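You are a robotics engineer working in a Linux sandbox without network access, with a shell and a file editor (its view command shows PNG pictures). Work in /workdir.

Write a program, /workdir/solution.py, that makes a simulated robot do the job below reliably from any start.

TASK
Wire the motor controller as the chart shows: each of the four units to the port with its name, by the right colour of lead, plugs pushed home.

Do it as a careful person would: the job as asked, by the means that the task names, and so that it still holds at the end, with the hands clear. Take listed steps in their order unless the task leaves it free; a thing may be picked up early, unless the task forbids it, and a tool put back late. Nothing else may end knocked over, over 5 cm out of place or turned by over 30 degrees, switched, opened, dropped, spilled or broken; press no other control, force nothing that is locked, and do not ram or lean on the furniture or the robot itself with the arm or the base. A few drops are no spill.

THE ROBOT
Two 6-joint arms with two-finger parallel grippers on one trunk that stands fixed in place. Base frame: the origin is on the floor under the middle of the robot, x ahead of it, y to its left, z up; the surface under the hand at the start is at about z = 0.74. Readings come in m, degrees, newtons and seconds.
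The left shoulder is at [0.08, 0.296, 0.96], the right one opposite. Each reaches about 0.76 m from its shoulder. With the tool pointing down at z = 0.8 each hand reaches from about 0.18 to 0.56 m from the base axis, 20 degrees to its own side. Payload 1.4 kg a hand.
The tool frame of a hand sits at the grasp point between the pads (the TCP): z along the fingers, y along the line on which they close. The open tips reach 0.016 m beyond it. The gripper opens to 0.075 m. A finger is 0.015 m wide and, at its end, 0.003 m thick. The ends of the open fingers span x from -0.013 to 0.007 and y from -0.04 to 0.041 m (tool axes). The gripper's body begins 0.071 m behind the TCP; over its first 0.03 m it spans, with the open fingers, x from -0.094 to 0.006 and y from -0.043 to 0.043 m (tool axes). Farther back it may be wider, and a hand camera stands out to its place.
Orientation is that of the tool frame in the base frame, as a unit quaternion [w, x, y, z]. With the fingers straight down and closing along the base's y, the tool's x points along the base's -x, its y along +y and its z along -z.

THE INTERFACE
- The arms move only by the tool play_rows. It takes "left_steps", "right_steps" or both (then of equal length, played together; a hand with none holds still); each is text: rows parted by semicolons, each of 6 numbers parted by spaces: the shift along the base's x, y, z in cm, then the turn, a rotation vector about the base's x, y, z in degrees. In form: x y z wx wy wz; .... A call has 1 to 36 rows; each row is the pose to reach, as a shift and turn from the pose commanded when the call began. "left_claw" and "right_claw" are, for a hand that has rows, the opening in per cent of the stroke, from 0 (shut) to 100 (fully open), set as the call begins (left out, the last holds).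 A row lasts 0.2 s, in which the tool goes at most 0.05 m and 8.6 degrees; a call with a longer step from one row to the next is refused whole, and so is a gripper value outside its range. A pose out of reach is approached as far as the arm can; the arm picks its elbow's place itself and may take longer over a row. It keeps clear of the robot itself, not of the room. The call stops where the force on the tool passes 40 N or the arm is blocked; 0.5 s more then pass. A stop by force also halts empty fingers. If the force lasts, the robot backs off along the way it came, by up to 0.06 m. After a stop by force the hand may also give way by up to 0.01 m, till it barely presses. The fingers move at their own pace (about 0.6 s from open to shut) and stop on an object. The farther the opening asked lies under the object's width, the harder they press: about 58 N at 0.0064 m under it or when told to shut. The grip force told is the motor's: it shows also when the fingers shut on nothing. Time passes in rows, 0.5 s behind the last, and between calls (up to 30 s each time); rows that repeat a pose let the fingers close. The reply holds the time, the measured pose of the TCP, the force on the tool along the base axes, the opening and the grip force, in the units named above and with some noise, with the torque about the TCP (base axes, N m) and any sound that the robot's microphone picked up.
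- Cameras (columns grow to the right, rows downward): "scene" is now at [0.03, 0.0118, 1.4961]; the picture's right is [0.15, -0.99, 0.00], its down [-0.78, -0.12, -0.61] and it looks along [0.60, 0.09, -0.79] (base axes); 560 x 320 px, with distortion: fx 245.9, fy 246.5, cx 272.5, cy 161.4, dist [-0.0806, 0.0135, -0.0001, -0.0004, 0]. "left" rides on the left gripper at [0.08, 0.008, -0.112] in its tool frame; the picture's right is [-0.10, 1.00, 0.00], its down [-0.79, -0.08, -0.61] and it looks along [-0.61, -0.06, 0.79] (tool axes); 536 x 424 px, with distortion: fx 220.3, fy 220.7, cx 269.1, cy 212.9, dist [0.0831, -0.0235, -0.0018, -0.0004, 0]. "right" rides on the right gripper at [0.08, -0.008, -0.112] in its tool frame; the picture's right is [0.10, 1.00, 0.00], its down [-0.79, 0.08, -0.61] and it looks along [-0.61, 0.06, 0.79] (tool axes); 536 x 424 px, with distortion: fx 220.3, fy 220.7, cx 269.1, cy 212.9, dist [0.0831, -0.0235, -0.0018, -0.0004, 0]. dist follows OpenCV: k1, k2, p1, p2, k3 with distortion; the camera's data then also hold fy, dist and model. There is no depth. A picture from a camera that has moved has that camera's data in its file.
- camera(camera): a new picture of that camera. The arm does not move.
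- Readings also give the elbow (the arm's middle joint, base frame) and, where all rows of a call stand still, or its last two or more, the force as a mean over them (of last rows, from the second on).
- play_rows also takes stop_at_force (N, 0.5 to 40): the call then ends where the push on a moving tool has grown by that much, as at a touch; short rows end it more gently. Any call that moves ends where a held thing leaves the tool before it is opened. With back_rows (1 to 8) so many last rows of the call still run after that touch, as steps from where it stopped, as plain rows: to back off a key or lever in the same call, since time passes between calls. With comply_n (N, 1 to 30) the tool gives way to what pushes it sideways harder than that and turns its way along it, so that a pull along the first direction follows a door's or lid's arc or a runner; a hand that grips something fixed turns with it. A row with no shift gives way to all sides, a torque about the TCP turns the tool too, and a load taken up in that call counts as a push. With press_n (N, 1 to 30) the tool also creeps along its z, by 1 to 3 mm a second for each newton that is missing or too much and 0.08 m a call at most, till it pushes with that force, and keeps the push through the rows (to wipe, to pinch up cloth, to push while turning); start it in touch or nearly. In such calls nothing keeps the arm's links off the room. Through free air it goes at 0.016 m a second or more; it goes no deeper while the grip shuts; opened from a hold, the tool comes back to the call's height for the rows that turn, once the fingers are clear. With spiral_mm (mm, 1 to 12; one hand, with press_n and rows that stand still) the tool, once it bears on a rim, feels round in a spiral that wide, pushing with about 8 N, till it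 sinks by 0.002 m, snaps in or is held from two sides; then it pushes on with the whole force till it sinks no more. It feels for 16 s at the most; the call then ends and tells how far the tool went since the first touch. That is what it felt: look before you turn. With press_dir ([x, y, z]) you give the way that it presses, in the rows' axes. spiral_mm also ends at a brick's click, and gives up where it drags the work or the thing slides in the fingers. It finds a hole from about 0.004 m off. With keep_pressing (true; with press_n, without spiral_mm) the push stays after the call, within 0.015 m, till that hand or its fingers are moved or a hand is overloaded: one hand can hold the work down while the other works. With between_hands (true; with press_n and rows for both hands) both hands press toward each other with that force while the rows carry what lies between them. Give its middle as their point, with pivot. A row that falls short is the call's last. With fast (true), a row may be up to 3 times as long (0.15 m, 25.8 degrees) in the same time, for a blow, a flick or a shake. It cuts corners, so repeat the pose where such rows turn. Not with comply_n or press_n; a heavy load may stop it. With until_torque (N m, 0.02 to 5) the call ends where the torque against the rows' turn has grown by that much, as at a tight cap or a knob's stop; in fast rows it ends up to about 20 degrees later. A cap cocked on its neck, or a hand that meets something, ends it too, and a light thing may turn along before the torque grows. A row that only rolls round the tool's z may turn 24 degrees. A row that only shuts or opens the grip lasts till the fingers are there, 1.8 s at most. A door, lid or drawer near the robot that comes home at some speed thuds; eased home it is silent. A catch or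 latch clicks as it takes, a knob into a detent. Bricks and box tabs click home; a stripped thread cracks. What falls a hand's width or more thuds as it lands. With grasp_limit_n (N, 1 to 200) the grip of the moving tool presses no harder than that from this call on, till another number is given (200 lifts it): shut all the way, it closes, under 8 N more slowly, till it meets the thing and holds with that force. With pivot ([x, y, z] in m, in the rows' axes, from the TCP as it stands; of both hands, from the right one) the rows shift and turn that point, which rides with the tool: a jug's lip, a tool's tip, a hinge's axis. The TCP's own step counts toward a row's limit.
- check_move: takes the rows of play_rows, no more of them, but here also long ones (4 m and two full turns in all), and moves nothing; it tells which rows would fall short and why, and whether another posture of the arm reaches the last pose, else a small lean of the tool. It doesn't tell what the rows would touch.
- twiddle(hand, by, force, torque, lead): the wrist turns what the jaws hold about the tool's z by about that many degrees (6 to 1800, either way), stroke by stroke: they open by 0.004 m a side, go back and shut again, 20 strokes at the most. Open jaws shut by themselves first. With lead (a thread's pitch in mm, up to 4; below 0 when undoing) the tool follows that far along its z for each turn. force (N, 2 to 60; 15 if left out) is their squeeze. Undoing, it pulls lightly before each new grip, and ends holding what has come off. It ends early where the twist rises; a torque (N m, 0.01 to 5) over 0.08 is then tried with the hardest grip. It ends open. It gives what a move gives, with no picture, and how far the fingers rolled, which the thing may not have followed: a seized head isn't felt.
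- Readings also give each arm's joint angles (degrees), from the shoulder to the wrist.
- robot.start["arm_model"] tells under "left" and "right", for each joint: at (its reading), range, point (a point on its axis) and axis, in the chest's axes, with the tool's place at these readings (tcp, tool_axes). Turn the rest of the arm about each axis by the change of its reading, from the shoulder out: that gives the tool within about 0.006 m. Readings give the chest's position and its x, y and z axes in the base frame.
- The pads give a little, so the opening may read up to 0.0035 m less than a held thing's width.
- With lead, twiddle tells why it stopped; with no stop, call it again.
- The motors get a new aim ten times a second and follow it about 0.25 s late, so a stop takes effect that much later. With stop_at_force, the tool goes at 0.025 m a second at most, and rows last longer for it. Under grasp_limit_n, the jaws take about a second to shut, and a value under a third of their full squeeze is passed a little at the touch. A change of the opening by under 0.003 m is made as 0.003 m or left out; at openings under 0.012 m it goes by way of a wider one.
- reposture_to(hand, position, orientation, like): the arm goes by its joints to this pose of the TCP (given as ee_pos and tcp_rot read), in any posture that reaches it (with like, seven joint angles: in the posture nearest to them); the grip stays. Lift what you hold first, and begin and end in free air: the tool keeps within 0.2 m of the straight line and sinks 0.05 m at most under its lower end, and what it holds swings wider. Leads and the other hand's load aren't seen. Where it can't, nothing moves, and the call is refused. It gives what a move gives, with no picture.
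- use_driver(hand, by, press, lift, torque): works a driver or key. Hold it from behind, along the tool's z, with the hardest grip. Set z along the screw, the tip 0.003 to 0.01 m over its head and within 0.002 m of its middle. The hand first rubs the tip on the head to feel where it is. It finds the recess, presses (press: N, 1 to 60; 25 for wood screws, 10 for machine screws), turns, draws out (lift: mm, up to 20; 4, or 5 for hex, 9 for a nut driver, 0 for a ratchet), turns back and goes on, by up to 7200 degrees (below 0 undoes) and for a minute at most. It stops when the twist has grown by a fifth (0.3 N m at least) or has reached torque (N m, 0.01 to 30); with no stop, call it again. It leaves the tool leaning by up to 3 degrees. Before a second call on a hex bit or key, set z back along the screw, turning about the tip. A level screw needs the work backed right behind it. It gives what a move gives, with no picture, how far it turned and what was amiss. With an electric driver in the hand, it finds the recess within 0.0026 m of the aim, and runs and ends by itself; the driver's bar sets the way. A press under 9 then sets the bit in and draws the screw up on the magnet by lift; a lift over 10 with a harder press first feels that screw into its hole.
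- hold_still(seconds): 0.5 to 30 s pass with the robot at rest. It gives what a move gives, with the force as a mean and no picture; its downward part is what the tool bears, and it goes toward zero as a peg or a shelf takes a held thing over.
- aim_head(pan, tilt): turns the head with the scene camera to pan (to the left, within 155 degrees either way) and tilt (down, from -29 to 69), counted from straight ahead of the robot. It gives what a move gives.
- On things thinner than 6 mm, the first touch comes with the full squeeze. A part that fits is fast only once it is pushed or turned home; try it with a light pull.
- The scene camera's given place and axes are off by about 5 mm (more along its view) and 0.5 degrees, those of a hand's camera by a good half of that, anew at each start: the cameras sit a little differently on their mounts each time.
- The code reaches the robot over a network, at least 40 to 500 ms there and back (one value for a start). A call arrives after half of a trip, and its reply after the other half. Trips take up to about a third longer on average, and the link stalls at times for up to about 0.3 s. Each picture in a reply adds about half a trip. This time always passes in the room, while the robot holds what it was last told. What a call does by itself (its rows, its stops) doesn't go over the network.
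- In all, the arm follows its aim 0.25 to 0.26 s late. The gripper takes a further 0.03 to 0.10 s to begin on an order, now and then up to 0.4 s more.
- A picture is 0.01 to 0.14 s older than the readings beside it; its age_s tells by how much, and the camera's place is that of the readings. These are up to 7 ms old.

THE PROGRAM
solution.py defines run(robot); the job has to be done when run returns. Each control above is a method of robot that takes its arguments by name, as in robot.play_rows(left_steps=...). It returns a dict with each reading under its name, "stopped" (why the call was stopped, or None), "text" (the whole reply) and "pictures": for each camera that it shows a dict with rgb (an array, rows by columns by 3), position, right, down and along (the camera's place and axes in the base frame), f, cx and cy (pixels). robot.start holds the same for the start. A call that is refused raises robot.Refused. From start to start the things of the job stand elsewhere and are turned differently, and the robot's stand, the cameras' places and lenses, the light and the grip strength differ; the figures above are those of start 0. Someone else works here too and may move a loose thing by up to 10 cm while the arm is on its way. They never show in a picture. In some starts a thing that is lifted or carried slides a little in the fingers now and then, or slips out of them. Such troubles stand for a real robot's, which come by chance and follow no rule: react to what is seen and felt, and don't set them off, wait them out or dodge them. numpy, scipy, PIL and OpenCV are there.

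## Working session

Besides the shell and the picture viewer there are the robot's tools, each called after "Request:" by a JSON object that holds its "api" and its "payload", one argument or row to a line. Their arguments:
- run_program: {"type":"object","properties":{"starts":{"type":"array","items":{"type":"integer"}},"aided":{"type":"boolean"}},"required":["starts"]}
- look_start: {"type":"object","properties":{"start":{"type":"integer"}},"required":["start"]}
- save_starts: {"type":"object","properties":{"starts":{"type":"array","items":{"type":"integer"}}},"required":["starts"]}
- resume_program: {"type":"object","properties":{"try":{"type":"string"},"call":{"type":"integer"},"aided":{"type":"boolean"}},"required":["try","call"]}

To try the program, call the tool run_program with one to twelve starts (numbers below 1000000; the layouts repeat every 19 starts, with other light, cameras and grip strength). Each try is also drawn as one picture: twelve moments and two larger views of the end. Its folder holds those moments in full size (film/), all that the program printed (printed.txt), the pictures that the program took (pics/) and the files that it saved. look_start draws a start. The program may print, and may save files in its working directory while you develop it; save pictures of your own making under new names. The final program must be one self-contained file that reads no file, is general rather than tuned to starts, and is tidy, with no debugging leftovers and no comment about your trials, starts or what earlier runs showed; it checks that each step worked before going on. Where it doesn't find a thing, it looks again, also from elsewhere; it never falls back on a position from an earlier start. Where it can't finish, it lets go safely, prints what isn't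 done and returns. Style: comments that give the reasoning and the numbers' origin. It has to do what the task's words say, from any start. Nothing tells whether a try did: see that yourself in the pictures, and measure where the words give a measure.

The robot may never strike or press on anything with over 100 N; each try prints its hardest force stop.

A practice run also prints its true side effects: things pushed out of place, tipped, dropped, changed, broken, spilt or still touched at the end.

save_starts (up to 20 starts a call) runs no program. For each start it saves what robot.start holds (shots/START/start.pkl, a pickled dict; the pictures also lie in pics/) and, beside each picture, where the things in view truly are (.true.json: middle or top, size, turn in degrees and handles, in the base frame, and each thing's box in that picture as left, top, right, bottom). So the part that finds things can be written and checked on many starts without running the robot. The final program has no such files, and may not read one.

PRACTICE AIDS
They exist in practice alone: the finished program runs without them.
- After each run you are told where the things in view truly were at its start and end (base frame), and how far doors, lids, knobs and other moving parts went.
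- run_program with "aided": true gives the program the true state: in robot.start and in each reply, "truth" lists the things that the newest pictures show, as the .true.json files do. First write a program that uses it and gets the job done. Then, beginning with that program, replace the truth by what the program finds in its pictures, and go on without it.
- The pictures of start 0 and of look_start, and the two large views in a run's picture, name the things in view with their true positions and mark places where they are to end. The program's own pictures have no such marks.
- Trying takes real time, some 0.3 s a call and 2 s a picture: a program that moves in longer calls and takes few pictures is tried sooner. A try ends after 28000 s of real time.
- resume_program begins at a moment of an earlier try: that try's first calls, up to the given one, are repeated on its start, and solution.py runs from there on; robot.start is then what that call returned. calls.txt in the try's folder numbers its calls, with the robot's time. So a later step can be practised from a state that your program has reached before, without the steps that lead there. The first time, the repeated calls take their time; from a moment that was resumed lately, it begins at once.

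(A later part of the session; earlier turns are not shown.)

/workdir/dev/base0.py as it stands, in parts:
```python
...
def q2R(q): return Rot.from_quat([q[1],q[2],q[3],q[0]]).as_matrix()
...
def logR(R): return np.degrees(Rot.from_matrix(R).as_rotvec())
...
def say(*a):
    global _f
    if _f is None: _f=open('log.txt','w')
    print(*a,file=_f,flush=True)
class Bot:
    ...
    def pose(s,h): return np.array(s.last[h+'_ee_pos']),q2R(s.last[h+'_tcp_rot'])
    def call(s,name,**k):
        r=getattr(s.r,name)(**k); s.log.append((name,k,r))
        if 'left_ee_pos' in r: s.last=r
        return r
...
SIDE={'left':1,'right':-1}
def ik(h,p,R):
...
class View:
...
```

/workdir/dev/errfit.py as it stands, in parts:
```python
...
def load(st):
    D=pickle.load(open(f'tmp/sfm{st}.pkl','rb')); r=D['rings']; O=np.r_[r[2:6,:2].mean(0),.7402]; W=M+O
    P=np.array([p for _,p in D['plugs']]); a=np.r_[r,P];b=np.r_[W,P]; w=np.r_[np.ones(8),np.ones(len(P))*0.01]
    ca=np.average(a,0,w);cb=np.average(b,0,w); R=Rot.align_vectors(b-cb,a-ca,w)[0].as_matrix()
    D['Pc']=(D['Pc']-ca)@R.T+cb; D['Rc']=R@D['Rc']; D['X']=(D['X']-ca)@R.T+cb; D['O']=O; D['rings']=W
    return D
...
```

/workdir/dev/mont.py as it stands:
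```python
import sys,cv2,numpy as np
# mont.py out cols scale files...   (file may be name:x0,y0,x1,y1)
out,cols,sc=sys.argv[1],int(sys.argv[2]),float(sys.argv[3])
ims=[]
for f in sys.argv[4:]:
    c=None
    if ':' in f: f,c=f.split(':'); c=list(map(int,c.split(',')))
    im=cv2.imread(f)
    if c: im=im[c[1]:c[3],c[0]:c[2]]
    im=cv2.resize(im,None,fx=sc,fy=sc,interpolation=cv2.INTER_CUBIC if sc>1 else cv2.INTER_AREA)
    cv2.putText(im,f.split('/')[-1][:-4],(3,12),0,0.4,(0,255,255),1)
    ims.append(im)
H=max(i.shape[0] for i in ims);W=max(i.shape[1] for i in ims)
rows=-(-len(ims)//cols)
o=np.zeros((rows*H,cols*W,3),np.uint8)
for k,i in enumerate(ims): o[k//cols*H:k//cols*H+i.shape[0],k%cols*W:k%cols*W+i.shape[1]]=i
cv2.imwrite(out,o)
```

View /workdir/tmp/a.png

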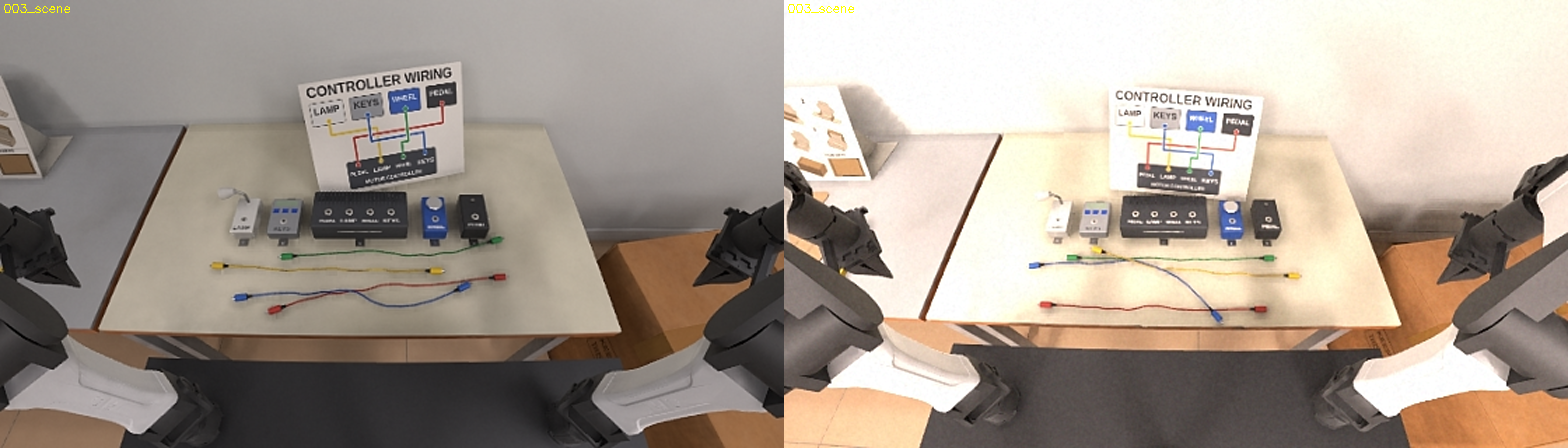

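View /workdir/tmp/b.png

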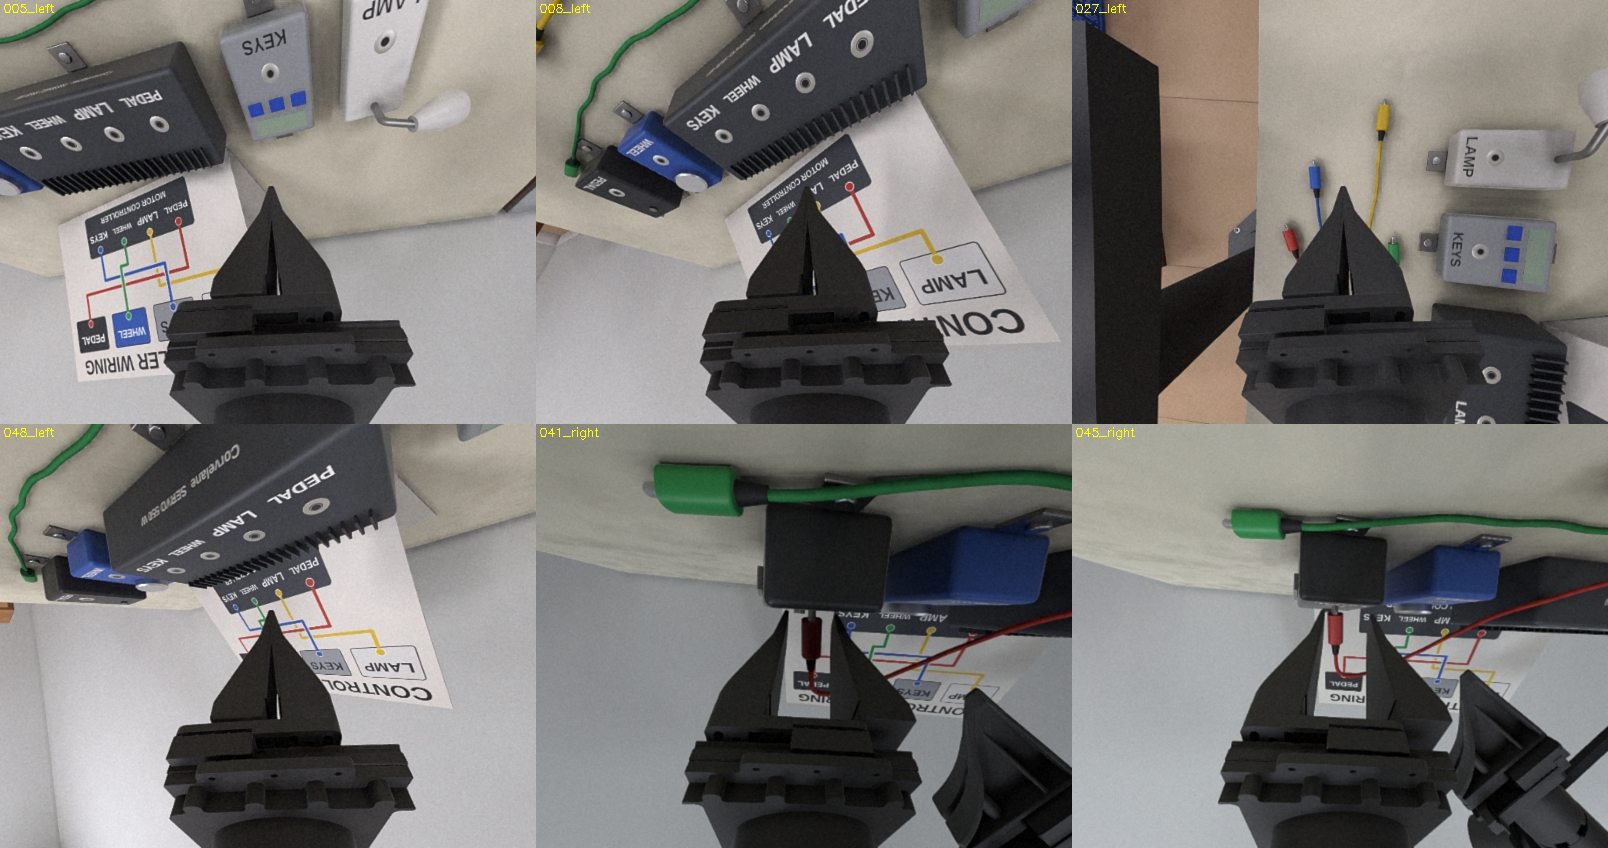

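```bash
cd /workdir && R=runs/005_start0/pics; Q=runs/007_start0/pics; C=200,110,340,260; python dev/mont.py tmp/b.png 4 2.8 $R/013_right.png:$C $R/019_right.png:$C $R/021_right.png:$C $R/024_right.png:$C $R/027_right.png:$C $Q/037_right.png:$C $Q/046_right.png:$C $Q/057_right.png:$C; python dev/mont.py tmp/a.png 3 1 $R/024_right.png $R/027_right.png $R/028_left.png; tail -42 runs/005_start0/solution.py
```

```text
    s=SIDE[h]; a=np.radians(q); az=-s*a[0]; d=np.array([np.cos(az),np.sin(az),0]); n=np.array([-d[1],d[0],0]); up=np.array([0,0,1.])
    al=lambda t:d*np.sin(t)+up*np.cos(t); pitch=a[1]+a[2]+a[3]; out=s*(a[4]-np.pi/2); roll=-s*a[5]
    w=np.array([0.06,0.3*s,0.96])+0.02*d+0.264*al(a[1])+0.2522*al(a[1]+a[2]-np.radians(13.76))+0.074*al(pitch)
    z=al(pitch)*np.cos(out)+n*np.sin(out); x0=al(pitch+np.pi/2); x=x0*np.cos(roll)+np.cross(z,x0)*np.sin(roll)
    return w+0.1666*z+0.044*x,np.array([x,np.cross(z,x),z]).T

def extra(r):
    return {k:v for k,v in r.items() if not k.startswith(('left_','right_','left j','right j','chest','head')) and k not in ('text','time','stopped','truth','pictures')}
def run(robot):
    b=Bot(robot); A=np.array; h='right'
    def plug(near,cam='right'):
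        T=b.call('camera',camera=cam)['truth']
        t=min([t for t in T if t['name']=='red plug'],key=lambda t:np.linalg.norm(A(t['centre'])-near))
        c=min([c for t_ in T if t_['name']=='red lead' for c in t_['corners']] or [[0,0,0]],key=lambda c:np.linalg.norm(A(c)-near))
        say('  plug',t['centre'],t['tilt'],t['foot_top_z'],'axis',(A(t['centre'])-c)*1000,'rel tcp',(A(t['centre'])-b.pose(h)[0])*1000)
        return A(t['centre'])
    try:
        R=ori(95,-35); P=A([0.38,-0.275,0.747])
        b.move({'left':(A([0.40,0.0,0.95])+[0,.2,0],ori(-40,30)),h:(P+[0,0.012,0.06],R)},claw={h:40,'left':0})
        plug(P)
        b.move({h:(P+[0,0.012,0.03],R)},hold=2)
        for z in (.024,.020,.016,.012,.008,.004,0):
            b.move({h:(P+[0,0.012,z],R)},hold=2)
        plug(P)
        b.move({h:(P+[0,0.012,0.03],R)},hold=2)
        b.move({h:(P+[0,0.012,-0.005],R)},step=0.004,stop_at_force=8)
        p=b.pose(h)[0]
        b.move({h:b.cmd[h]},hold=2)
        b.move({h:(p+[0,0,0.001],R)},claw={h:0},hold=4)
        plug(P)
        b.move({h:(p+[0,0,0.1],R)},hold=1); plug(P)
        R2=ori(10,55)
        b.move({h:(A([0.48,-0.235,0.88]),R2)},hold=1); c=plug(b.pose(h)[0])
        S=A([0.526,-0.2297,0.7882])
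        b.move({h:(b.cmd[h][0]+S+[0,0,0.05]-c,R2),'left':(A([0.53,-0.08,0.87]),ori(-70,50))},hold=2); c=plug(S); b.cam('left')
        b.move({h:(b.cmd[h][0]+S+[0,0,0.03]-c,R2)},hold=2); c=plug(S); b.cam('left')
        b.move({h:(b.cmd[h][0]+S+[0,0,0.028]-c,R2)},hold=2); c=plug(S); b.cam('left')
        r=b.move({h:b.cmd[h]},hold=10,press_n=25,press_dir=[0,0,-1],spiral_mm=5); say(r['text']); plug(S); b.cam('left')
        b.move({h:b.cmd[h]},hold=2)
        b.move({h:b.cmd[h]},hold=3,claw={h:40}); plug(S); b.cam('left')
        b.move({h:(b.cmd[h][0]+[-0.04,0,0.02],R2)},hold=1); plug(S); b.cam('left')
    finally: b.save()
```

View /workdir/tmp/b.png

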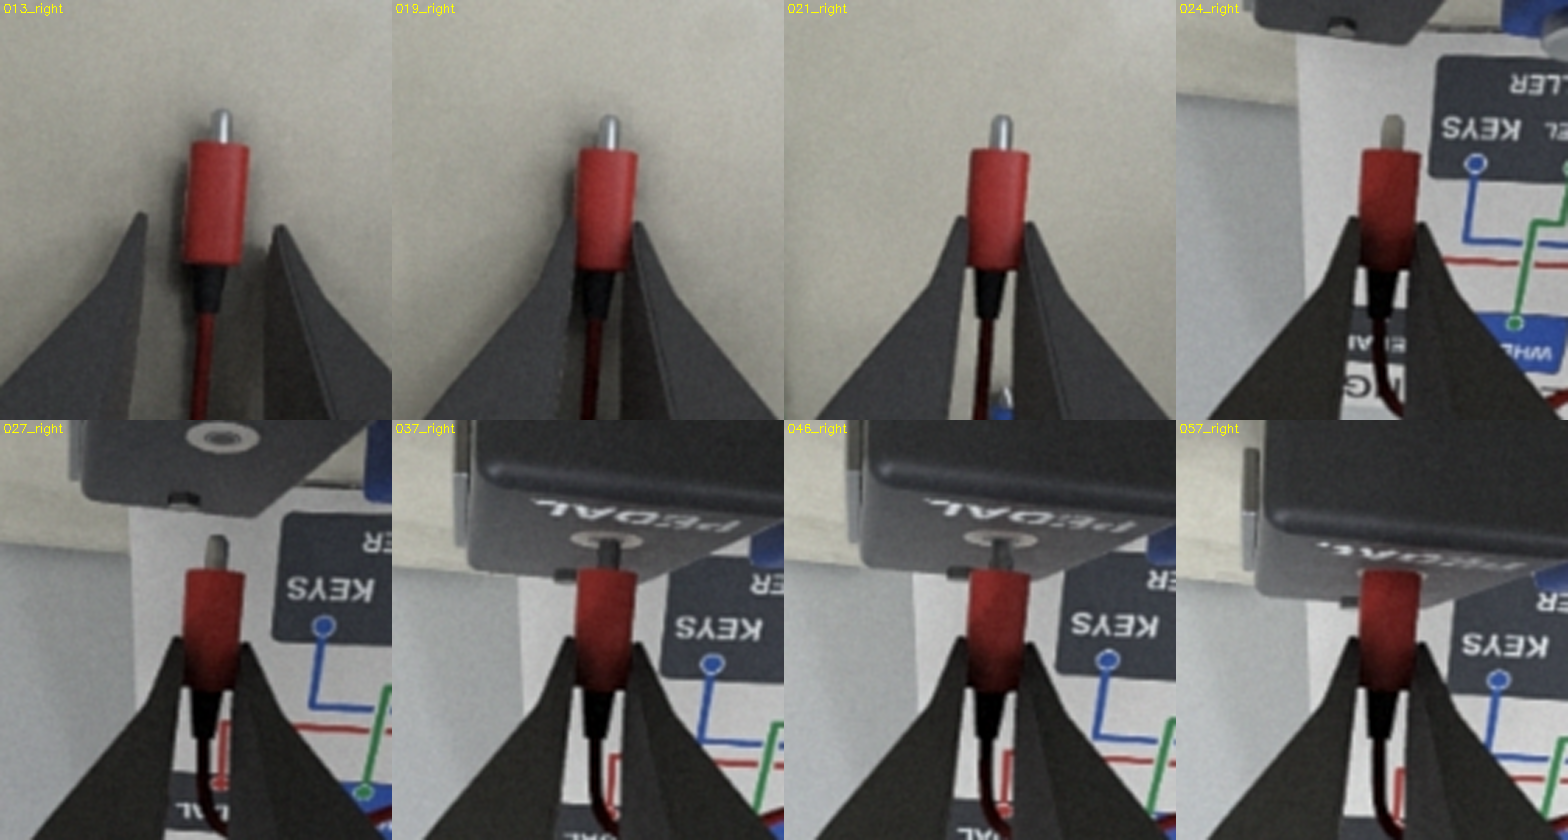

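View /workdir/tmp/a.png

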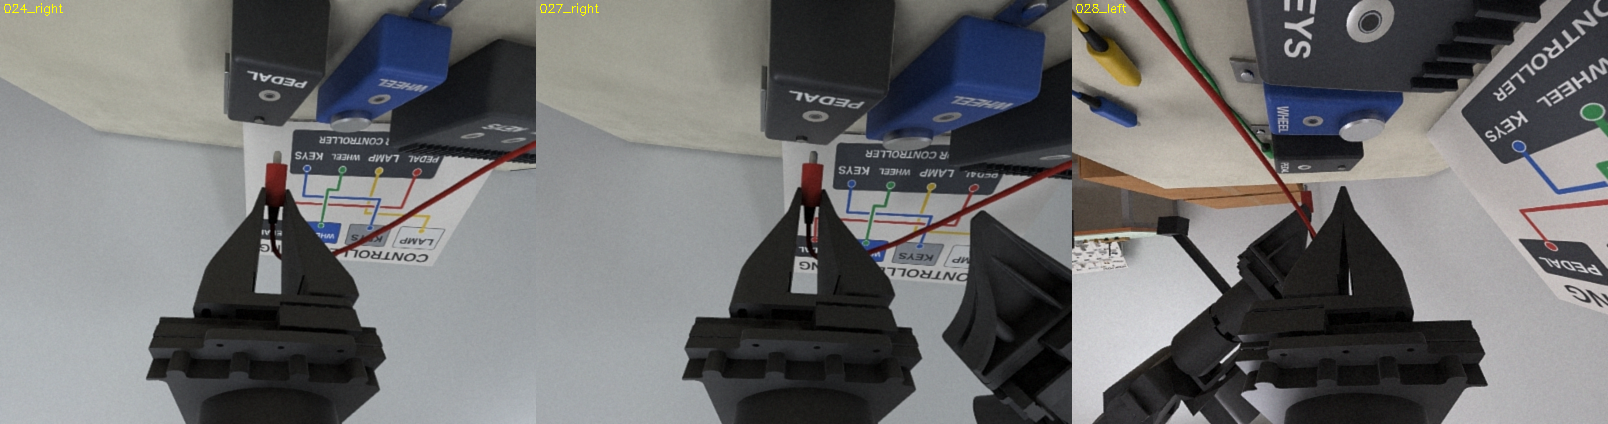

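```bash
cd /workdir && cat runs/008_start0/pics/005_left.json; echo; python - <<'E'
import pickle,sys,json
sys.path.insert(0,'dev')
from base0 import *
L=pickle.load(open('runs/008_start0/log.pkl','rb'))
print({k:v for k,v in L[4][2].items() if k not in('text','truth')})
print([t for t in L[0][2]['truth'] if 'red' in t['name']])
for st in (0,5,9,17):
    s=pickle.load(open(f'shots/{st}/start.pkl','rb'))
    for h in SIDE:
        v=View(s['pictures'][h]);R=q2R(s[h+'_tcp_rot']);p=np.array(s[h+'_ee_pos'])
        q=np.array(s[h+'_joint angles'])[[0,1,3,4,5,6]]
        print(st,h,(R.T@(v.p-p)*1000).round(1),logR(R.T@v.R).round(1),(ik(h,p,R)-q).round(1),s['chest position'],v.K[0,0])
print(s['arm_model']['left'])
E
cat dev/base0.py > solution.py; cat >> solution.py <<'E'
def run(robot):
    b=Bot(robot); A=np.array; h='right'
    P,R=b.pose(h); c=np.zeros(3)
    def step(rows):
        nonlocal c
        r=b.call('play_rows',right_steps='; '.join('%.3f %.3f %.3f 0 0 0'%tuple(A(d)/10) for d in rows)); c=c+rows[-1]
        say(len(rows),c,((b.pose(h)[0]-P)*1000-c).round(1),logR(b.pose(h)[1]@R.T).round(1),r[h+'_ft_force'])
    for ax in range(3):
        e=np.eye(3)[ax]
        for d in (.5,.5,.5,.5,-.5,-.5,-.5,-.5): step([e*d])
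    for n in (1,5,10): step([np.zeros(3)]*n)
    for d in (5,-5,5,-5,-2,-2,-2): step([A([0,0,d])])
    for n in (1,5,10): step([np.zeros(3)]*n)
E
```

```text
{"position": [0.4229, 0.2686, 1.0113], "right": [0.1713, 0.985, 0.0223], "down": [0.5493, -0.1142, 0.8278], "along": [0.8179, -0.1296, -0.5606], "f": 220.3, "cx": 269.1, "cy": 212.9, "fy": 220.7, "dist": [0.0831, -0.0235, -0.0018, -0.0004, 0], "model": "radial", "age_s": 0.049}
{'stopped': None, 'time': 7.6, 'left_ee_pos': [0.5325, 0.2507, 0.9304], 'left_tcp_rot': [0.159, 0.039, 0.987, -0.01], 'left_ft_force': [-7.7, 0.9, -2.5], 'left_moment': [-0.04, -0.04, 0.06], 'left_grip_width': 0.0, 'left_grasp_force': 43.3, 'left_joint angles': [5.8, 39.9, 0.0, 61.6, 60.2, 90.0, 1.4], 'left_elbow': [0.249, 0.2807, 1.162], 'right_ee_pos': [0.2502, -0.5197, 1.0011], 'right_tcp_rot': [0.08, 0.343, 0.935, -0.032], 'right_ft_force': [-2.7, 2.8, -1.8], 'right_moment': [-0.01, 0.05, -0.05], 'right_grip_width': 0.0, 'right_grasp_force': 43.8, 'right_joint angles': [-48.6, 4.6, 0.0, 94.1, 71.5, 88.9, -8.1], 'right_elbow': [0.087, -0.3309, 1.2231], "left joints allow a turn about the tool's z of": [120.0, -120.0], 'chest position': [0.0001, 0.0001, 0.9601], 'chest axes': [[1.0, -0.0001, 0.0], [0.0001, 1.0, 0.0], [0.0, 0.0, 1.0]], 'head pan, tilt': [0.0, 56.0], 'pictures': {}}
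[{'name': 'red lead', 'centre': [0.354, -0.012, 0.743], 'corners': [[0.378, -0.253, 0.747], [0.378, -0.253, 0.747], [0.308, 0.224, 0.747], [0.308, 0.224, 0.747]], 'top_z': 0.747}, {'name': 'red plug', 'centre': [0.3, 0.245, 0.747], 'size': [0.014, 0.014, 0.05], 'yaw': 30.0, 'tilt': 90, 'foot_top_z': [0.74, 0.755]}, {'name': 'red plug', 'centre': [0.38, -0.275, 0.747], 'size': [0.014, 0.014, 0.05], 'yaw': 176.0, 'tilt': 90, 'foot_top_z': [0.74, 0.755]}]
0 left [  79.5    8.2 -111.5] [-28.4 -31.3  91.8] [ 0.1 -0.1 -0.1  0.1 -0.  -0.1] [0.0001, 0.0001, 0.9601] 220.3
0 right [  80.7   -6.9 -111.3] [-30.6 -27.6  81.2] [-0.1  0.1 -0.1  0.2  0.  -0.1] [0.0001, 0.0001, 0.9601] 220.3
5 left [  79.6    8.4 -111.7] [-28.5 -31.3  91.8] [ 0.  -0.1  0.  -0.  -0.1 -0. ] [-0.0002, -0.0001, 0.96] 220.3
5 right [  80.7   -7.2 -111.4] [-30.6 -27.7  81.1] [ 0.  -0.  -0.1  0.1 -0.1 -0. ] [-0.0002, -0.0001, 0.96] 220.3
9 left [  79.7    8.4 -111.6] [-28.4 -31.4  91.7] [-0.   0.1 -0.1  0.1 -0.  -0.1] [-0.0001, -0.0, 0.9601] 220.3
9 right [  80.5   -6.6 -111.3] [-30.5 -27.8  81.1] [-0.  -0.  -0.1  0.   0.  -0.1] [-0.0001, -0.0, 0.9601] 220.3
17 left [  79.8    8.6 -111.5] [-28.4 -31.3  91.6] [ 0.1 -0.  -0.1  0.1  0.  -0.1] [0.0002, 0.0, 0.96] 220.3
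17 right [  80.2   -7.  -111.8] [-30.5 -27.7  81. ] [-0.  -0.1  0.1 -0.  -0.  -0. ] [0.0002, 0.0, 0.96] 220.3
{'at': [27.52, 10.26, 0.0, 84.18, 85.53, 89.63, 27.18], 'range': [[-148.0, 173.0], [-88.0, 118.0], [0.0, 0.0], [2.0, 175.0], [-88.0, 88.0], [2.0, 178.0], [-118.0, 118.0]], 'point': [[0.06, 0.3, -0.0409], [0.0777, 0.2907, 0.0], [0.0777, 0.2907, 0.0], [0.1194, 0.269, 0.2598], [0.3402, 0.154, 0.3006], [0.3752, 0.1357, 0.2266], [0.3401, 0.1538, 0.1913]], 'axis': [[0.0, 0.0, -1.0], [0.4621, 0.8868, 0.0], [0.0, 0.0, 0.0], [0.4621, 0.8868, 0.0], [0.4621, 0.8868, 0.0], [0.8868, -0.4621, 0.0005], [0.0026, 0.006, 1.0]], 'slides': [False, False, False, False, False, False, False], 'tcp': [0.2958, 0.1533, 0.0604], 'tool_axes': [[-1.0, 0.0061, 0.0026], [0.006, 1.0, -0.006], [-0.0026, -0.006, -1.0]]}
```

Request:
{"api": "resume_program", "payload": {
  "try": "005_start0",
  "call": 27
}}

```text
start 0: the program ran to its end; ended at 74 s after 37 calls; force stops 0; side effects: red lead b is still touched; picture: runs/009_start0/film.png
truly, at the start (base frame, m): yellow lead middle [0.403, 0.141, 0.743]; yellow plug middle [0.409, 0.405, 0.747], turned 171.0 degrees; yellow plug middle [0.397, -0.124, 0.747], turned 7.0 degrees; red lead middle [0.354, -0.012, 0.743]; red plug middle [0.3, 0.245, 0.747], turned 30.0 degrees; red plug middle [0.38, -0.275, 0.747], turned 176.0 degrees; blue lead middle [0.332, 0.069, 0.744]; blue plug middle [0.328, 0.33, 0.747], turned 14.0 degrees; blue plug middle [0.355, -0.186, 0.747], turned -161.0 degrees; green lead middle [0.451, -0.026, 0.743]; green plug middle [0.437, 0.238, 0.747], turned 13.0 degrees; green plug middle [0.483, -0.286, 0.747], turned 96.0 degrees
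truly, at the end (base frame, m): yellow lead middle [0.403, 0.141, 0.743]; yellow plug middle [0.397, -0.124, 0.747], turned 6.0 degrees; red lead middle [0.457, -0.049, 0.792]; red plug middle [0.325, 0.166, 0.748], turned 28.0 degrees; red plug middle [0.528, -0.229, 0.814], turned -172.0 degrees; blue lead middle [0.341, 0.068, 0.745]; blue plug middle [0.357, -0.191, 0.747], turned -170.0 degrees; green lead middle [0.451, -0.026, 0.743]; green plug middle [0.483, -0.286, 0.747], turned 96.0 degrees; wiring chart middle [0.759, -0.009, 0.873], turned -76.0 degrees
```

```bash
cd /workdir && cat runs/009*/log.txt
```

```text
1 [0.5 0.  0. ] [-0.6  0.  -1.1] [-0.   0.1  0. ] [-2.6, -0.9, 2.0]
1 [1. 0. 0.] [-0.1  0.1 -0.1] [0. 0. 0.] [-3.3, -1.4, 1.1]
1 [1.5 0.  0. ] [-0.5  0.1 -1.2] [-0.   0.1  0. ] [-3.2, -0.1, 1.0]
1 [2. 0. 0.] [-1.   0.1 -1.2] [-0.   0.1  0. ] [-3.0, -1.3, 2.0]
1 [1.5 0.  0. ] [-0.5  0.1 -1.2] [-0.   0.1  0. ] [-3.2, -1.7, 1.5]
1 [1. 0. 0.] [-0.1  0.  -1.1] [-0.   0.1  0. ] [1.2, 0.1, 0.7]
1 [0.5 0.  0. ] [ 0.4  0.  -1.2] [-0.   0.1  0. ] [0.3, -0.5, 0.0]
1 [0. 0. 0.] [ 0.6  0.  -1. ] [ 0.  -0.2  0. ] [2.7, 0.2, -1.0]
1 [0.  0.5 0. ] [ 0.6 -0.5 -1.1] [ 0.  -0.2  0. ] [3.9, -0.5, -0.4]
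1 [0. 1. 0.] [ 0.6 -0.6 -1.1] [-0.1 -0.2 -0. ] [-0.8, -1.6, 0.4]
1 [0.  1.5 0. ] [ 0.6 -1.1 -1.1] [-0.1 -0.2 -0. ] [-0.9, -0.4, 0.6]
1 [0. 2. 0.] [ 0.6 -1.6 -1.1] [-0.1 -0.2 -0. ] [-0.6, -0.6, -0.5]
1 [0.  1.5 0. ] [ 0.6 -1.1 -1.1] [-0.1 -0.2 -0. ] [-1.1, -0.3, -0.4]
1 [0. 1. 0.] [ 0.6 -0.6 -1.1] [-0.1 -0.2 -0. ] [-1.0, -0.7, -0.2]
1 [0.  0.5 0. ] [ 0.6 -0.5 -0.7] [-0.  -0.3 -0.2] [3.0, 1.2, -2.7]
1 [0. 0. 0.] [ 0.7 -0.4 -0.9] [-0.1 -0.3 -0.2] [-1.5, -0.2, -1.4]
1 [0.  0.  0.5] [ 0.6  0.1 -0.7] [-0.  -0.3 -0.2] [2.6, 0.0, -3.0]
1 [0. 0. 1.] [ 0.9  0.2 -1. ] [-0.1 -0.3 -0.2] [2.0, 0.0, -3.5]
1 [0.  0.  1.5] [ 0.8  0.1 -0.6] [-0.  -0.4 -0.2] [3.6, -0.4, -2.1]
1 [0. 0. 2.] [ 0.8  0.4 -0.4] [-0.  -0.4 -0.2] [0.9, -0.9, -1.0]
1 [0.  0.  1.5] [-0.7 -0.1 -0.8] [-0.  -0.2 -0.2] [2.7, 0.1, -1.4]
1 [0. 0. 1.] [-0.6  0.  -0.6] [-0.  -0.2 -0.2] [-0.5, -0.4, -0.5]
1 [0.  0.  0.5] [-0.5 -0.7 -0.6] [-0.1 -0.  -0.2] [-3.3, -0.2, 2.2]
1 [0. 0. 0.] [-0.5 -0.7 -0.1] [-0.1 -0.  -0.2] [-2.0, -0.8, 2.6]
1 [0. 0. 0.] [-0.5 -0.7 -0.1] [-0.1 -0.  -0.2] [-1.6, -0.3, 1.3]
5 [0. 0. 0.] [-0.5 -0.7 -0.1] [-0.1 -0.  -0.2] [-1.1, -0.7, 1.5]
10 [0. 0. 0.] [-0.5 -0.7 -0.1] [-0.1 -0.  -0.2] [-1.6, 1.0, 1.9]
1 [0. 0. 5.] [ 0.2 -0.2 -1.2] [-0.1 -0.3 -0.2] [0.4, -0.1, -2.9]
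1 [0. 0. 0.] [-0.1  0.4 -0.2] [-0.1 -0.  -0.1] [0.0, -0.8, 2.9]
1 [0. 0. 5.] [ 0.2  0.9 -1.8] [-0.  -0.3 -0.2] [0.8, -0.2, -3.3]
1 [0. 0. 0.] [0.  0.7 0.5] [-0.1 -0.  -0.1] [-1.0, -0.9, 2.4]
1 [ 0.  0. -2.] [0.2 0.1 0.2] [-0.1 -0.  -0.1] [0.3, 0.4, 3.0]
1 [ 0.  0. -4.] [1.1 0.4 1.5] [-0.1 -0.4 -0.2] [-3.2, 0.1, 2.9]
1 [ 0.  0. -6.] [2.  0.2 2.8] [-0.1 -0.7 -0.2] [-5.2, -0.7, 9.2]
1 [ 0.  0. -6.] [2.  0.2 2.9] [-0.1 -0.7 -0.2] [-5.1, 0.0, 7.1]
5 [ 0.  0. -6.] [2.  0.2 2.9] [-0.1 -0.7 -0.2] [-4.4, -2.1, 6.8]
10 [ 0.  0. -6.] [2.  0.2 2.9] [-0.1 -0.7 -0.2] [-5.4, -1.3, 6.9]
```

```bash
mkdir -p /workdir/src && cd /workdir && cat > src/a_geom.py <<'E'
"""Wire four units to their ports on the motor controller, as the chart shows.

The head camera finds the row of boxes and reads the chart. As the hands lie some degrees from
where they are read, each arm then calibrates itself on the sockets' rings. Lead by lead, each plug
is taken from the table, stood upright, aimed with both hand cameras, felt into its socket and
pushed till it snaps.

Lengths are in m and angles in degrees; a pose is a 4 x 4 matrix. Unless said otherwise, places are
in the bench frame: on the table under the middle of the four ports, x away from the robot, z up.
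"""
import cv2
import numpy as np
from numpy.linalg import inv, norm
from scipy.optimize import least_squares
from scipy.spatial import cKDTree
from scipy.spatial.transform import Rotation

# ------------------------------------------------------------------------------------- the parts
# The boxes are screwed down as one rigid row. Its dimensions, and the plug's, were triangulated
# from hand camera pictures; where the row stands is found anew each time.
UNITS = ("LAMP", "KEYS", "WHEEL", "PEDAL")      # names from left to right, on bench and chart alike
PORTS = ("PEDAL", "LAMP", "WHEEL", "KEYS")
SOCKET_NAMES = [name + " unit" for name in UNITS] + [name + " port" for name in PORTS]
SOCKETS = np.array([(-.0058, .2990, .035), (-.0058, .1962, .030),
                    (-.0058, -.1890, .040), (-.0058, -.2884, .050),
                    (0, .0776, .060), (0, .0259, .060), (0, -.0259, .060), (0, -.0776, .060)])
BOXES = np.array([[(-.045, .269, 0), (.065, .329, .035)],       # two opposite corners: LAMP
                  [(-.045, .157, 0), (.065, .235, .030)],       # KEYS
                  [(-.045, -.218, 0), (.065, -.160, .040)],     # WHEEL
                  [(-.045, -.320, 0), (.065, -.256, .050)],     # PEDAL
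                  [(-.045, -.120, 0), (.065, .120, .060)]])     # controller
BOX_REDS = (1.1, .65, .25, .25, .3)             # their red channel, as a share of the table's
FITTINGS = np.array([[(.015, .163, .030), (.060, .229, .036)],      # keys and display
                     [(.022, -.211, .040), (.066, -.167, .058)],    # wheel
                     [(.030, .285, .035), (.090, .385, .110)],      # lamp on its neck
                     [(.035, -.120, .060), (.065, .120, .068)]])    # cooling fins
TABLE_Z = .74                                   # in the base frame, as the task gives it
PLUG_RADIUS = .0072                             # a plug's frame: mid-body, z toward the pin
PLUG_HALF = .015
PIN_TIP = .023
CONE_END = -.027
CABLE_LENGTH = .49
HUES = {"red": 0, "yellow": 24, "green": 67, "blue": 110}       # OpenCV's scale, 0 to 180

X, Y, Z = np.eye(3)


class Trouble(Exception):
    """A step did not work out."""


# -------------------------------------------------------------------------------------- geometry
def frame(place=(0, 0, 0), turn=(0, 0, 0)):
    """The pose, or stack of poses, with this origin and rotation vector."""
    turn = np.radians(turn)
    pose = np.zeros(turn.shape[:-1] + (4, 4))
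    pose[..., :3, :3] = Rotation.from_rotvec(turn).as_matrix()
    pose[..., :3, 3] = place
    pose[..., 3, 3] = 1
    return pose


def apply(pose, points):
    return np.asarray(points) @ pose[:3, :3].T + pose[:3, 3]


def unit(vector):
    return vector / norm(vector, axis=-1, keepdims=True)


def heading(vector):
    return np.degrees(np.arctan2(vector[1], vector[0]))


def angle(a, b):
    return np.degrees(np.arccos(np.clip(unit(a) @ unit(b), -1, 1)))


def gap(start, end):
    """The shift and the turn that lead from one pose to another, as six numbers."""
    turn = Rotation.from_matrix(end[:3, :3] @ start[:3, :3].T).as_rotvec()
    return np.r_[end[:3, 3] - start[:3, 3], np.degrees(turn)]


def moved(pose, step):
    """The pose after a shift (three numbers), or after a shift and a turn (six)."""
    step = np.r_[step, 0, 0, 0]
    result = frame(turn=step[3:6]) @ pose
    result[:3, 3] = pose[:3, 3] + step[:3]
    return result


def tool_pose(place, yaw, lean, roll=0):
    """Fingers down, then leaning toward the heading yaw and, by roll, to the left of it."""
    return frame(place, yaw * Z) @ frame(turn=roll * X) @ frame(turn=(180 - lean) * Y)


def lying_plug(place, yaw):
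    """A level plug whose pin points toward the heading yaw."""
    return frame(place, yaw * Z) @ frame(turn=90 * Y)


def grid(*axes):
    return np.stack(np.meshgrid(*axes, indexing="ij"), -1)


def corners(box, grow=0):
    return grid(*np.transpose([box[0] - grow, box[1] + grow])).reshape(-1, 3)


# ------------------------------------------------------------------------------------ kinematics
# Link lengths and joint ranges as in robot.start["arm_model"], without its fixed third joint.
UPPER_ARM, FOREARM, WRIST, CRANK = .264, .2522, .074, 13.76
FLANGE_TO_TCP = np.array([.044, 0, .1666])
JOINT_LOW = np.array([-148, -88, 28, -88, 2, -118])     # the elbow stays 14 short of stretched
JOINT_HIGH = np.array([173, 118, 175, 88, 178, 118])


def shoulder(side):
    return np.array([.06, .3 * side, .96])


def forward(side, joints):
    """TCP poses (base frame) for rows of joint angles, and the lever of the hand's weight about
    each joint."""
    links = (shoulder(side), .02 * X, UPPER_ARM * Z, FOREARM * Z, WRIST * Z, 0 * Z)
    axes = (-side * Z, Y, Y, Y, -side * X, -side * Z)
    pose, hinges = np.eye(4), []
    for link, axis, turn in zip(links, axes, (joints - (0, 0, CRANK, -CRANK, 90, 0)).T):
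        pose = pose @ frame(link, np.outer(turn, axis))
        hinges.append((pose[:, :3, 3], pose[:, :3, :3] @ axis))
    weight_at = pose[:, :3, 3] + .05 * pose[:, :3, 2]
    levers = [np.cross(weight_at - point, axis)[:, 2] for point, axis in hinges]
    return pose @ frame(FLANGE_TO_TCP), np.transpose(levers)


def inverse(side, pose):
    """Joint angles for a TCP pose (base frame); out of reach, the elbow comes out stretched."""
    flange = apply(pose, -FLANGE_TO_TCP) - shoulder(side)
    swing = np.arctan2(flange[1], flange[0])
    ahead = np.array([np.cos(swing), np.sin(swing), 0])
    tool_x, tool_y, tool_z = pose[:3, :3].T
    pitch = np.arctan2(tool_z @ ahead, tool_z[2]) % (2 * np.pi)
    aside = np.arcsin(np.clip(tool_z[1] * ahead[0] - tool_z[0] * ahead[1], -1, 1))
    out, up = flange @ ahead - .02 - WRIST * np.sin(pitch), flange[2] - WRIST * np.cos(pitch)
    cosine = (out ** 2 + up ** 2 - UPPER_ARM ** 2 - FOREARM ** 2) / (2 * UPPER_ARM * FOREARM)
    bend = np.arccos(np.clip(cosine, -1, 1))
    lift = np.arctan2(out, up) - np.arctan2(FOREARM * np.sin(bend),
                                            UPPER_ARM + FOREARM * np.cos(bend))
    elbow = bend + np.radians(CRANK)
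    unrolled_x = ahead * np.cos(pitch) - Z * np.sin(pitch)
    roll = np.arctan2(unrolled_x @ tool_y, unrolled_x @ tool_x)
    return np.degrees([-side * swing, lift, elbow, pitch - lift - elbow,
                       np.pi / 2 + side * aside, side * roll])


def slopes(function, at, step=1e-3):
    """A function's value and its Jacobian, by differences."""
    value = function(at)
    return value, np.stack([(function(at + d) - value) / step for d in np.eye(len(at)) * step], -1)


E
cat > src/b_vision.py <<'E'
# ---------------------------------------------------------------------------------------- vision
class View:
    """A white-balanced picture with its camera's lens and pose."""

    def __init__(self, picture):
        rgb = np.asarray(picture["rgb"], np.float32)
        high, low = rgb.max(2), rgb.min(2)
        pale = rgb[(low > .6 * high) & (high > 60) & (high < 250)]      # table, wall and paper
        cast = pale.sum(0) + 1
        self.rgb = rgb * (cast.mean() / cast)
        self.grey = self.rgb.mean(2)
        self.lens = np.array([[picture["f"], 0, picture["cx"]],
                              [0, picture["fy"], picture["cy"]], [0, 0, 1]], float)
        self.distortion = np.array(picture["dist"], float)
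        axes = Rotation.from_matrix(np.transpose([picture[k] for k in ("right", "down", "along")]))
        self.pose = frame(picture["position"], np.degrees(axes.as_rotvec()))
        self.rings = {}                                                 # socket number: pixel

    def project(self, points, pose=None):
        pose = self.pose if pose is None else pose
        seen = (points - pose[..., None, :3, 3]) @ pose[..., :3, :3]
        x, y = np.moveaxis(seen[..., :2] / np.maximum(seen[..., 2:], 1e-3), -1, 0)
        k1, k2, p1, p2, k3 = self.distortion
        r = np.minimum(x * x + y * y, 3.2)              # the polynomial folds back farther out
        gain = 1 + r * (k1 + r * (k2 + r * k3)) + 2 * np.clip(p1 * y + p2 * x, -.1, .1)
        bent = np.stack([x * gain + p2 * r, y * gain + p1 * r], -1)
        return bent * self.lens.diagonal()[:2] + self.lens[:2, 2]

    def ray(self, pixel):
        flat = cv2.undistortPoints(np.reshape(pixel, (1, 1, 2)), self.lens, self.distortion)
        return unit(self.pose[:3, :3] @ np.r_[flat.ravel(), 1])

    def shows(self, pixels, border=4):
        size = np.array(self.grey.shape[::-1])
        return np.all((pixels > border) & (pixels < size - 1 - border), -1)

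    def sample(self, image, points):
        """What an image of this view holds at a 2-D array of points in space."""
        return read_pixels(image, self.project(points))

    def paint(self, image, points, value):
        """Fill the outline of a convex body."""
        outline = np.clip(self.project(points), -2000, 2000).astype(np.float32)
        cv2.fillConvexPoly(image, np.int32(cv2.convexHull(outline) * 16), value, shift=4)

    def chroma(self, colour):
        """How much of the colour each pixel holds; at an edge it goes with the share covered."""
        hue = cv2.cvtColor(self.rgb, cv2.COLOR_RGB2HSV)[..., 0] / 2
        off = np.abs((hue - HUES[colour] + 90) % 180 - 90)
        width = 11 if colour in ("red", "yellow") else 20       # these two are only 24 apart
        return np.ptp(self.rgb, axis=2) * np.clip((width - off) / 4, 0, 1)

    def purity(self, colour):
        """The colour's saturation, which hardly depends on light and shade."""
        return self.chroma(colour) / (self.rgb.max(2) + 15)     # 15 grey levels mute dark grain


def read_pixels(image, pixels):
    return cv2.remap(image, np.clip(pixels, -9, 9999).astype(np.float32), None, cv2.INTER_CUBIC)


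def find_bench(view):
    """The bench frame in the base frame, and how well a drawing of the boxes matches there."""
    cell, level = .003, TABLE_Z + .04
    xs, ys = np.arange(-.12, .065, cell), np.arange(-.37, .37, cell)
    wide_xs, wide_ys = np.arange(.2, .85, cell), np.arange(-.7, .7, cell)
    bench, score = frame((.5, 0, TABLE_Z)), -1
    yaw = 0
    for turns in (np.arange(-24, 25, 4), np.arange(-3, 3.1, .5)):
        drawing = np.ones_like(view.grey)
        for box, red in zip(BOXES, BOX_REDS):
            view.paint(drawing, apply(bench, corners(box)), .6 * red)   # the sides lie in shade
            view.paint(drawing, apply(bench, corners(box)[1::2]), red)
        pattern = view.sample(drawing, apply(bench, grid(xs, ys, level - TABLE_Z)[:, :, 0]))
        matches = []
        for turn in yaw + turns:
            plane = apply(frame(turn=turn * Z), grid(wide_xs, wide_ys, level)[:, :, 0])
            fit = cv2.matchTemplate(view.sample(view.rgb[..., 0], plane), pattern,
                                    cv2.TM_CCOEFF_NORMED)
            matches.append((fit.max(), turn, *np.unravel_index(fit.argmax(), fit.shape)))
        score, yaw, i, j = max(matches)
        bench = frame(turn=yaw * Z) @ frame((wide_xs[i] - xs[0], wide_ys[j] - ys[0], TABLE_Z))
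    return bench, score


def read_chart(view):
    """For each colour the two sockets that its line on the chart joins, or None if unclear.

    A line's upper end lies under a unit and its lower end at a port, so the order of these ends
    from left to right names them. The reading counts only if both ends bear the same name.
    """
    # An upright plane behind the boxes, in 2 mm cells, from the top down and from left to right.
    plane = grid(.22, np.arange(.35, -.35, -.002), np.arange(.32, -.05, -.002))[0].swapaxes(0, 1)
    free = np.ones_like(view.grey)
    for box in (*BOXES, *FITTINGS):
        view.paint(free, corners(box, .008), 0)
    ends = {}
    for colour in HUES:
        chroma = cv2.GaussianBlur(view.sample(view.chroma(colour) * free, plane), (0, 0), 1)
        patches = cv2.morphologyEx(chroma, cv2.MORPH_OPEN, np.ones((9, 9)))
        lines = np.maximum(chroma - 1.5 * cv2.dilate(patches, np.ones((9, 9))), 0)
        strong = lines > .3 * np.sort(lines, None)[-100]
        # Other lines cross this one, so gaps of 12 mm are bridged.
        _, labels = cv2.connectedComponents(cv2.dilate(np.uint8(strong), np.ones((7, 7))))
        if not strong.any():
            return None
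        line = np.argwhere(strong & (labels == np.bincount(labels[strong]).argmax()))
        ends[colour] = line[:12, 1].mean(), line[-12:, 1].mean()
        DBG[colour] = strong.astype(int) + (strong & (labels == np.bincount(labels[strong]).argmax())) #DBG
    DBG['chart'] = view.sample(view.rgb, plane) #DBG
    above, below = (sorted(HUES, key=lambda colour: ends[colour][end]) for end in (0, 1))
    if any(UNITS[above.index(colour)] != PORTS[below.index(colour)] for colour in HUES):
        return None
    return {colour: (above.index(colour), len(UNITS) + below.index(colour)) for colour in HUES}


def ring_candidates(view, socket, reach):
    """Pixels near a socket's expected place that look like a dark hole in a bright ring."""
    cell = .0005
    offsets = np.arange(-reach, reach, cell)
    patch = view.sample(view.grey, socket + grid(offsets, offsets, 0)[:, :, 0])
    radius = np.hypot(*np.mgrid[-13:14, -13:14]) * cell
    disc = np.float32(radius < .0062)                   # well inside the 18 mm ring
    pattern = np.clip((radius - .002) / .0017, 0, 1)    # the hole and its chamfer
    pattern = (pattern - np.average(pattern, weights=disc)) * disc
    total, squares, match = (cv2.filter2D(image, -1, kernel) for image, kernel in
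                             ((patch, disc), (patch ** 2, disc), (patch, pattern / norm(pattern))))
    score = match / np.sqrt(np.maximum(squares - total ** 2 / disc.sum(), 0) + disc.sum() * 5 ** 2)
    peaks = (score == cv2.dilate(score, np.ones((9, 9)))) & (score > .72)
    found = []
    for i, j in np.argwhere(peaks[14:-14, 14:-14]) + 14:
        fine = [(a - c) / (a - 2 * b + c - 1e-9) / 2
                for a, b, c in (score[i - 1:i + 2, j], score[i, j - 1:j + 2])]
        pixel = view.project(socket + np.r_[offsets[[i, j]] + cell * np.array(fine), 0])[0]
        if view.shows(pixel, 10):
            found.append(pixel)
    return found


def match_rings(candidates, expected, covariance):
    """The largest set of (socket, pixel) pairs that one error of the camera's pose explains.

    The ports look alike and an uncalibrated arm can be off by their pitch, so each pair is tried
    as a seed and grown by the pair that agrees best with those taken before.
    """
    def surprise(pairs):
        rows = [2 * socket + k for socket in pairs for k in (0, 1)]
        miss = np.concatenate(list(pairs.values())) - expected[rows]
        return miss @ np.linalg.solve(covariance[np.ix_(rows, rows)], miss)

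    def merit(pairs):
        return 16 * len(pairs) - surprise(pairs) if pairs else 0        # 16: four sigma a ring

    best = {}
    for seed in candidates:
        pairs, grown = None, dict([seed])
        while grown is not pairs:
            pairs = grown
            grown = max([pairs] + [{**pairs, socket: pixel} for socket, pixel in candidates
                                   if socket not in pairs], key=merit)
        best = max(best, pairs, key=merit)
    return best


E
cat > dev/build.py <<'E'
import sys,glob,re
# build.py [final|tailfile]  -> solution.py ; always also writes tmp/lib.py (importable, with DBG lines)
src=''.join(open(f).read() for f in sorted(glob.glob('/workdir/src/*.py')))
mode=sys.argv[1] if len(sys.argv)>1 else ''
dev=src+'\n'+open('/workdir/dev/devtail.py').read()
open('/workdir/tmp/lib.py','w').write(dev)
if mode=='final':
    out=''.join(l for l in src.splitlines(True) if '#DBG' not in l).rstrip()+'\n'
elif mode=='lib': sys.exit()
else:
    out=dev+(open(mode).read() if mode else '')
open('/workdir/solution.py','w').write(out); compile(out,'s','exec'); print(len(out.splitlines()),'lines')
E
cat > dev/devtail.py <<'E'
import pickle as _pk, time as _time, traceback as _tb
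DBG={}
np.set_printoptions(precision=4,suppress=True,linewidth=200)
_f=None; _LOG=[]; _VIEWS=[]
def say(*a):
    global _f
    if not _LOG: return
    if _f is None: _f=open('log.txt','w')
    print(len(_LOG)-1,*a,file=_f,flush=True)
def mm(v): return (np.asarray(v)*1000).round(1)
def pz(T): return '%s az %.0f el %.1f'%(mm(T[:3,3]),heading(T[:3,2]),90-angle(T[:3,2],Z))
class Spy:
    def __init__(s,r): s._r=r; s.start=r.start; s.Refused=r.Refused; _LOG.append(('start',{},r.start))
    def __getattr__(s,n):
        def f(**k):
            r=getattr(s._r,n)(**k); q=dict(r); q.pop('text',None)
            q['pictures']={c:{a:b for a,b in p.items() if a!='rgb'} for c,p in r.get('pictures',{}).items()}
            _LOG.append((n,k,q))
            if r.get('stopped') or r.get('heard'): say('   !',n,r.get('stopped'),r.get('heard'))
            return r
        return f
_main=globals().get('run')
def run(robot):
    t=_time.time(); c=_time.process_time()
    try: _main(Spy(robot))
    except Exception: say(_tb.format_exc()); print(_tb.format_exc()[-400:])
    finally:
        say('real s',round(_time.time()-t),'cpu',round(_time.process_time()-c)); _pk.dump(_LOG,open('log.pkl','wb')); _pk.dump(_VIEWS,open('views.pkl','wb'))
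E
python dev/build.py lib; cat > dev/t_scene.py <<'E'
import sys,glob,pickle,time,json; sys.path.insert(0,'tmp')
from lib import *
def pic(f):
    p=json.load(open(f[:-3]+'json')); p['rgb']=cv2.imread(f)[...,::-1]; return p
if __name__=='__main__':
  ims=[]
  for f in sys.argv[1:]:
    v=View(pic(f)); t=time.time(); B,s=find_bench(v); v.pose=inv(B)@v.pose; w=read_chart(v)
    print(f[:22],B[:2,3],'%.1f %.2f'%(heading(B[:,0]),s),w is not None,'%.1f s'%(time.time()-t))
    m=np.zeros_like(DBG['chart'])
    for c,k in zip(HUES,[(1,0,0),(1,1,0),(0,1,0),(.3,.3,1)]): m+=DBG[c][...,None]*np.array(k)*127
    ims.append(np.r_[DBG['chart'],m].clip(0,255).astype(np.uint8)[...,::-1])
  ims=ims[:10]; ims+=[ims[0]*0]*(-len(ims)%5)
  cv2.imwrite('tmp/a.png',np.vstack([np.hstack(ims[i:i+5]) for i in range(0,len(ims),5)]))
E
python dev/t_scene.py runs/008*/pics/003_scene.png shots/{1,4,5,6,7}/pics/*scene.png
```

```text
runs/008_start0/pics/0 [0.5365 0.0553] -0.5 0.76 False 0.3 s
runs/008_start2/pics/0 [ 0.5307 -0.0327] 1.0 0.77 False 0.3 s
runs/008_start26/pics/ [0.5361 0.0073] -0.5 0.80 False 0.3 s
runs/008_start3/pics/0 [0.5269 0.0136] 0.5 0.77 False 0.3 s
runs/008_start8/pics/0 [ 0.542 -0.003] 0.0 0.78 False 0.3 s
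shots/1/pics/000_scene [0.5459 0.2344] -10.5 0.58 False 0.3 s
shots/4/pics/000_scene [0.4564 0.0372] 16.0 0.56 False 0.3 s
shots/5/pics/000_scene [0.5455 0.1232] -11.0 0.57 False 0.3 s
shots/6/pics/000_scene [0.5352 0.1227] -1.0 0.62 False 0.3 s
shots/7/pics/000_scene [0.5568 0.1925] -15.0 0.58 False 0.3 s
```

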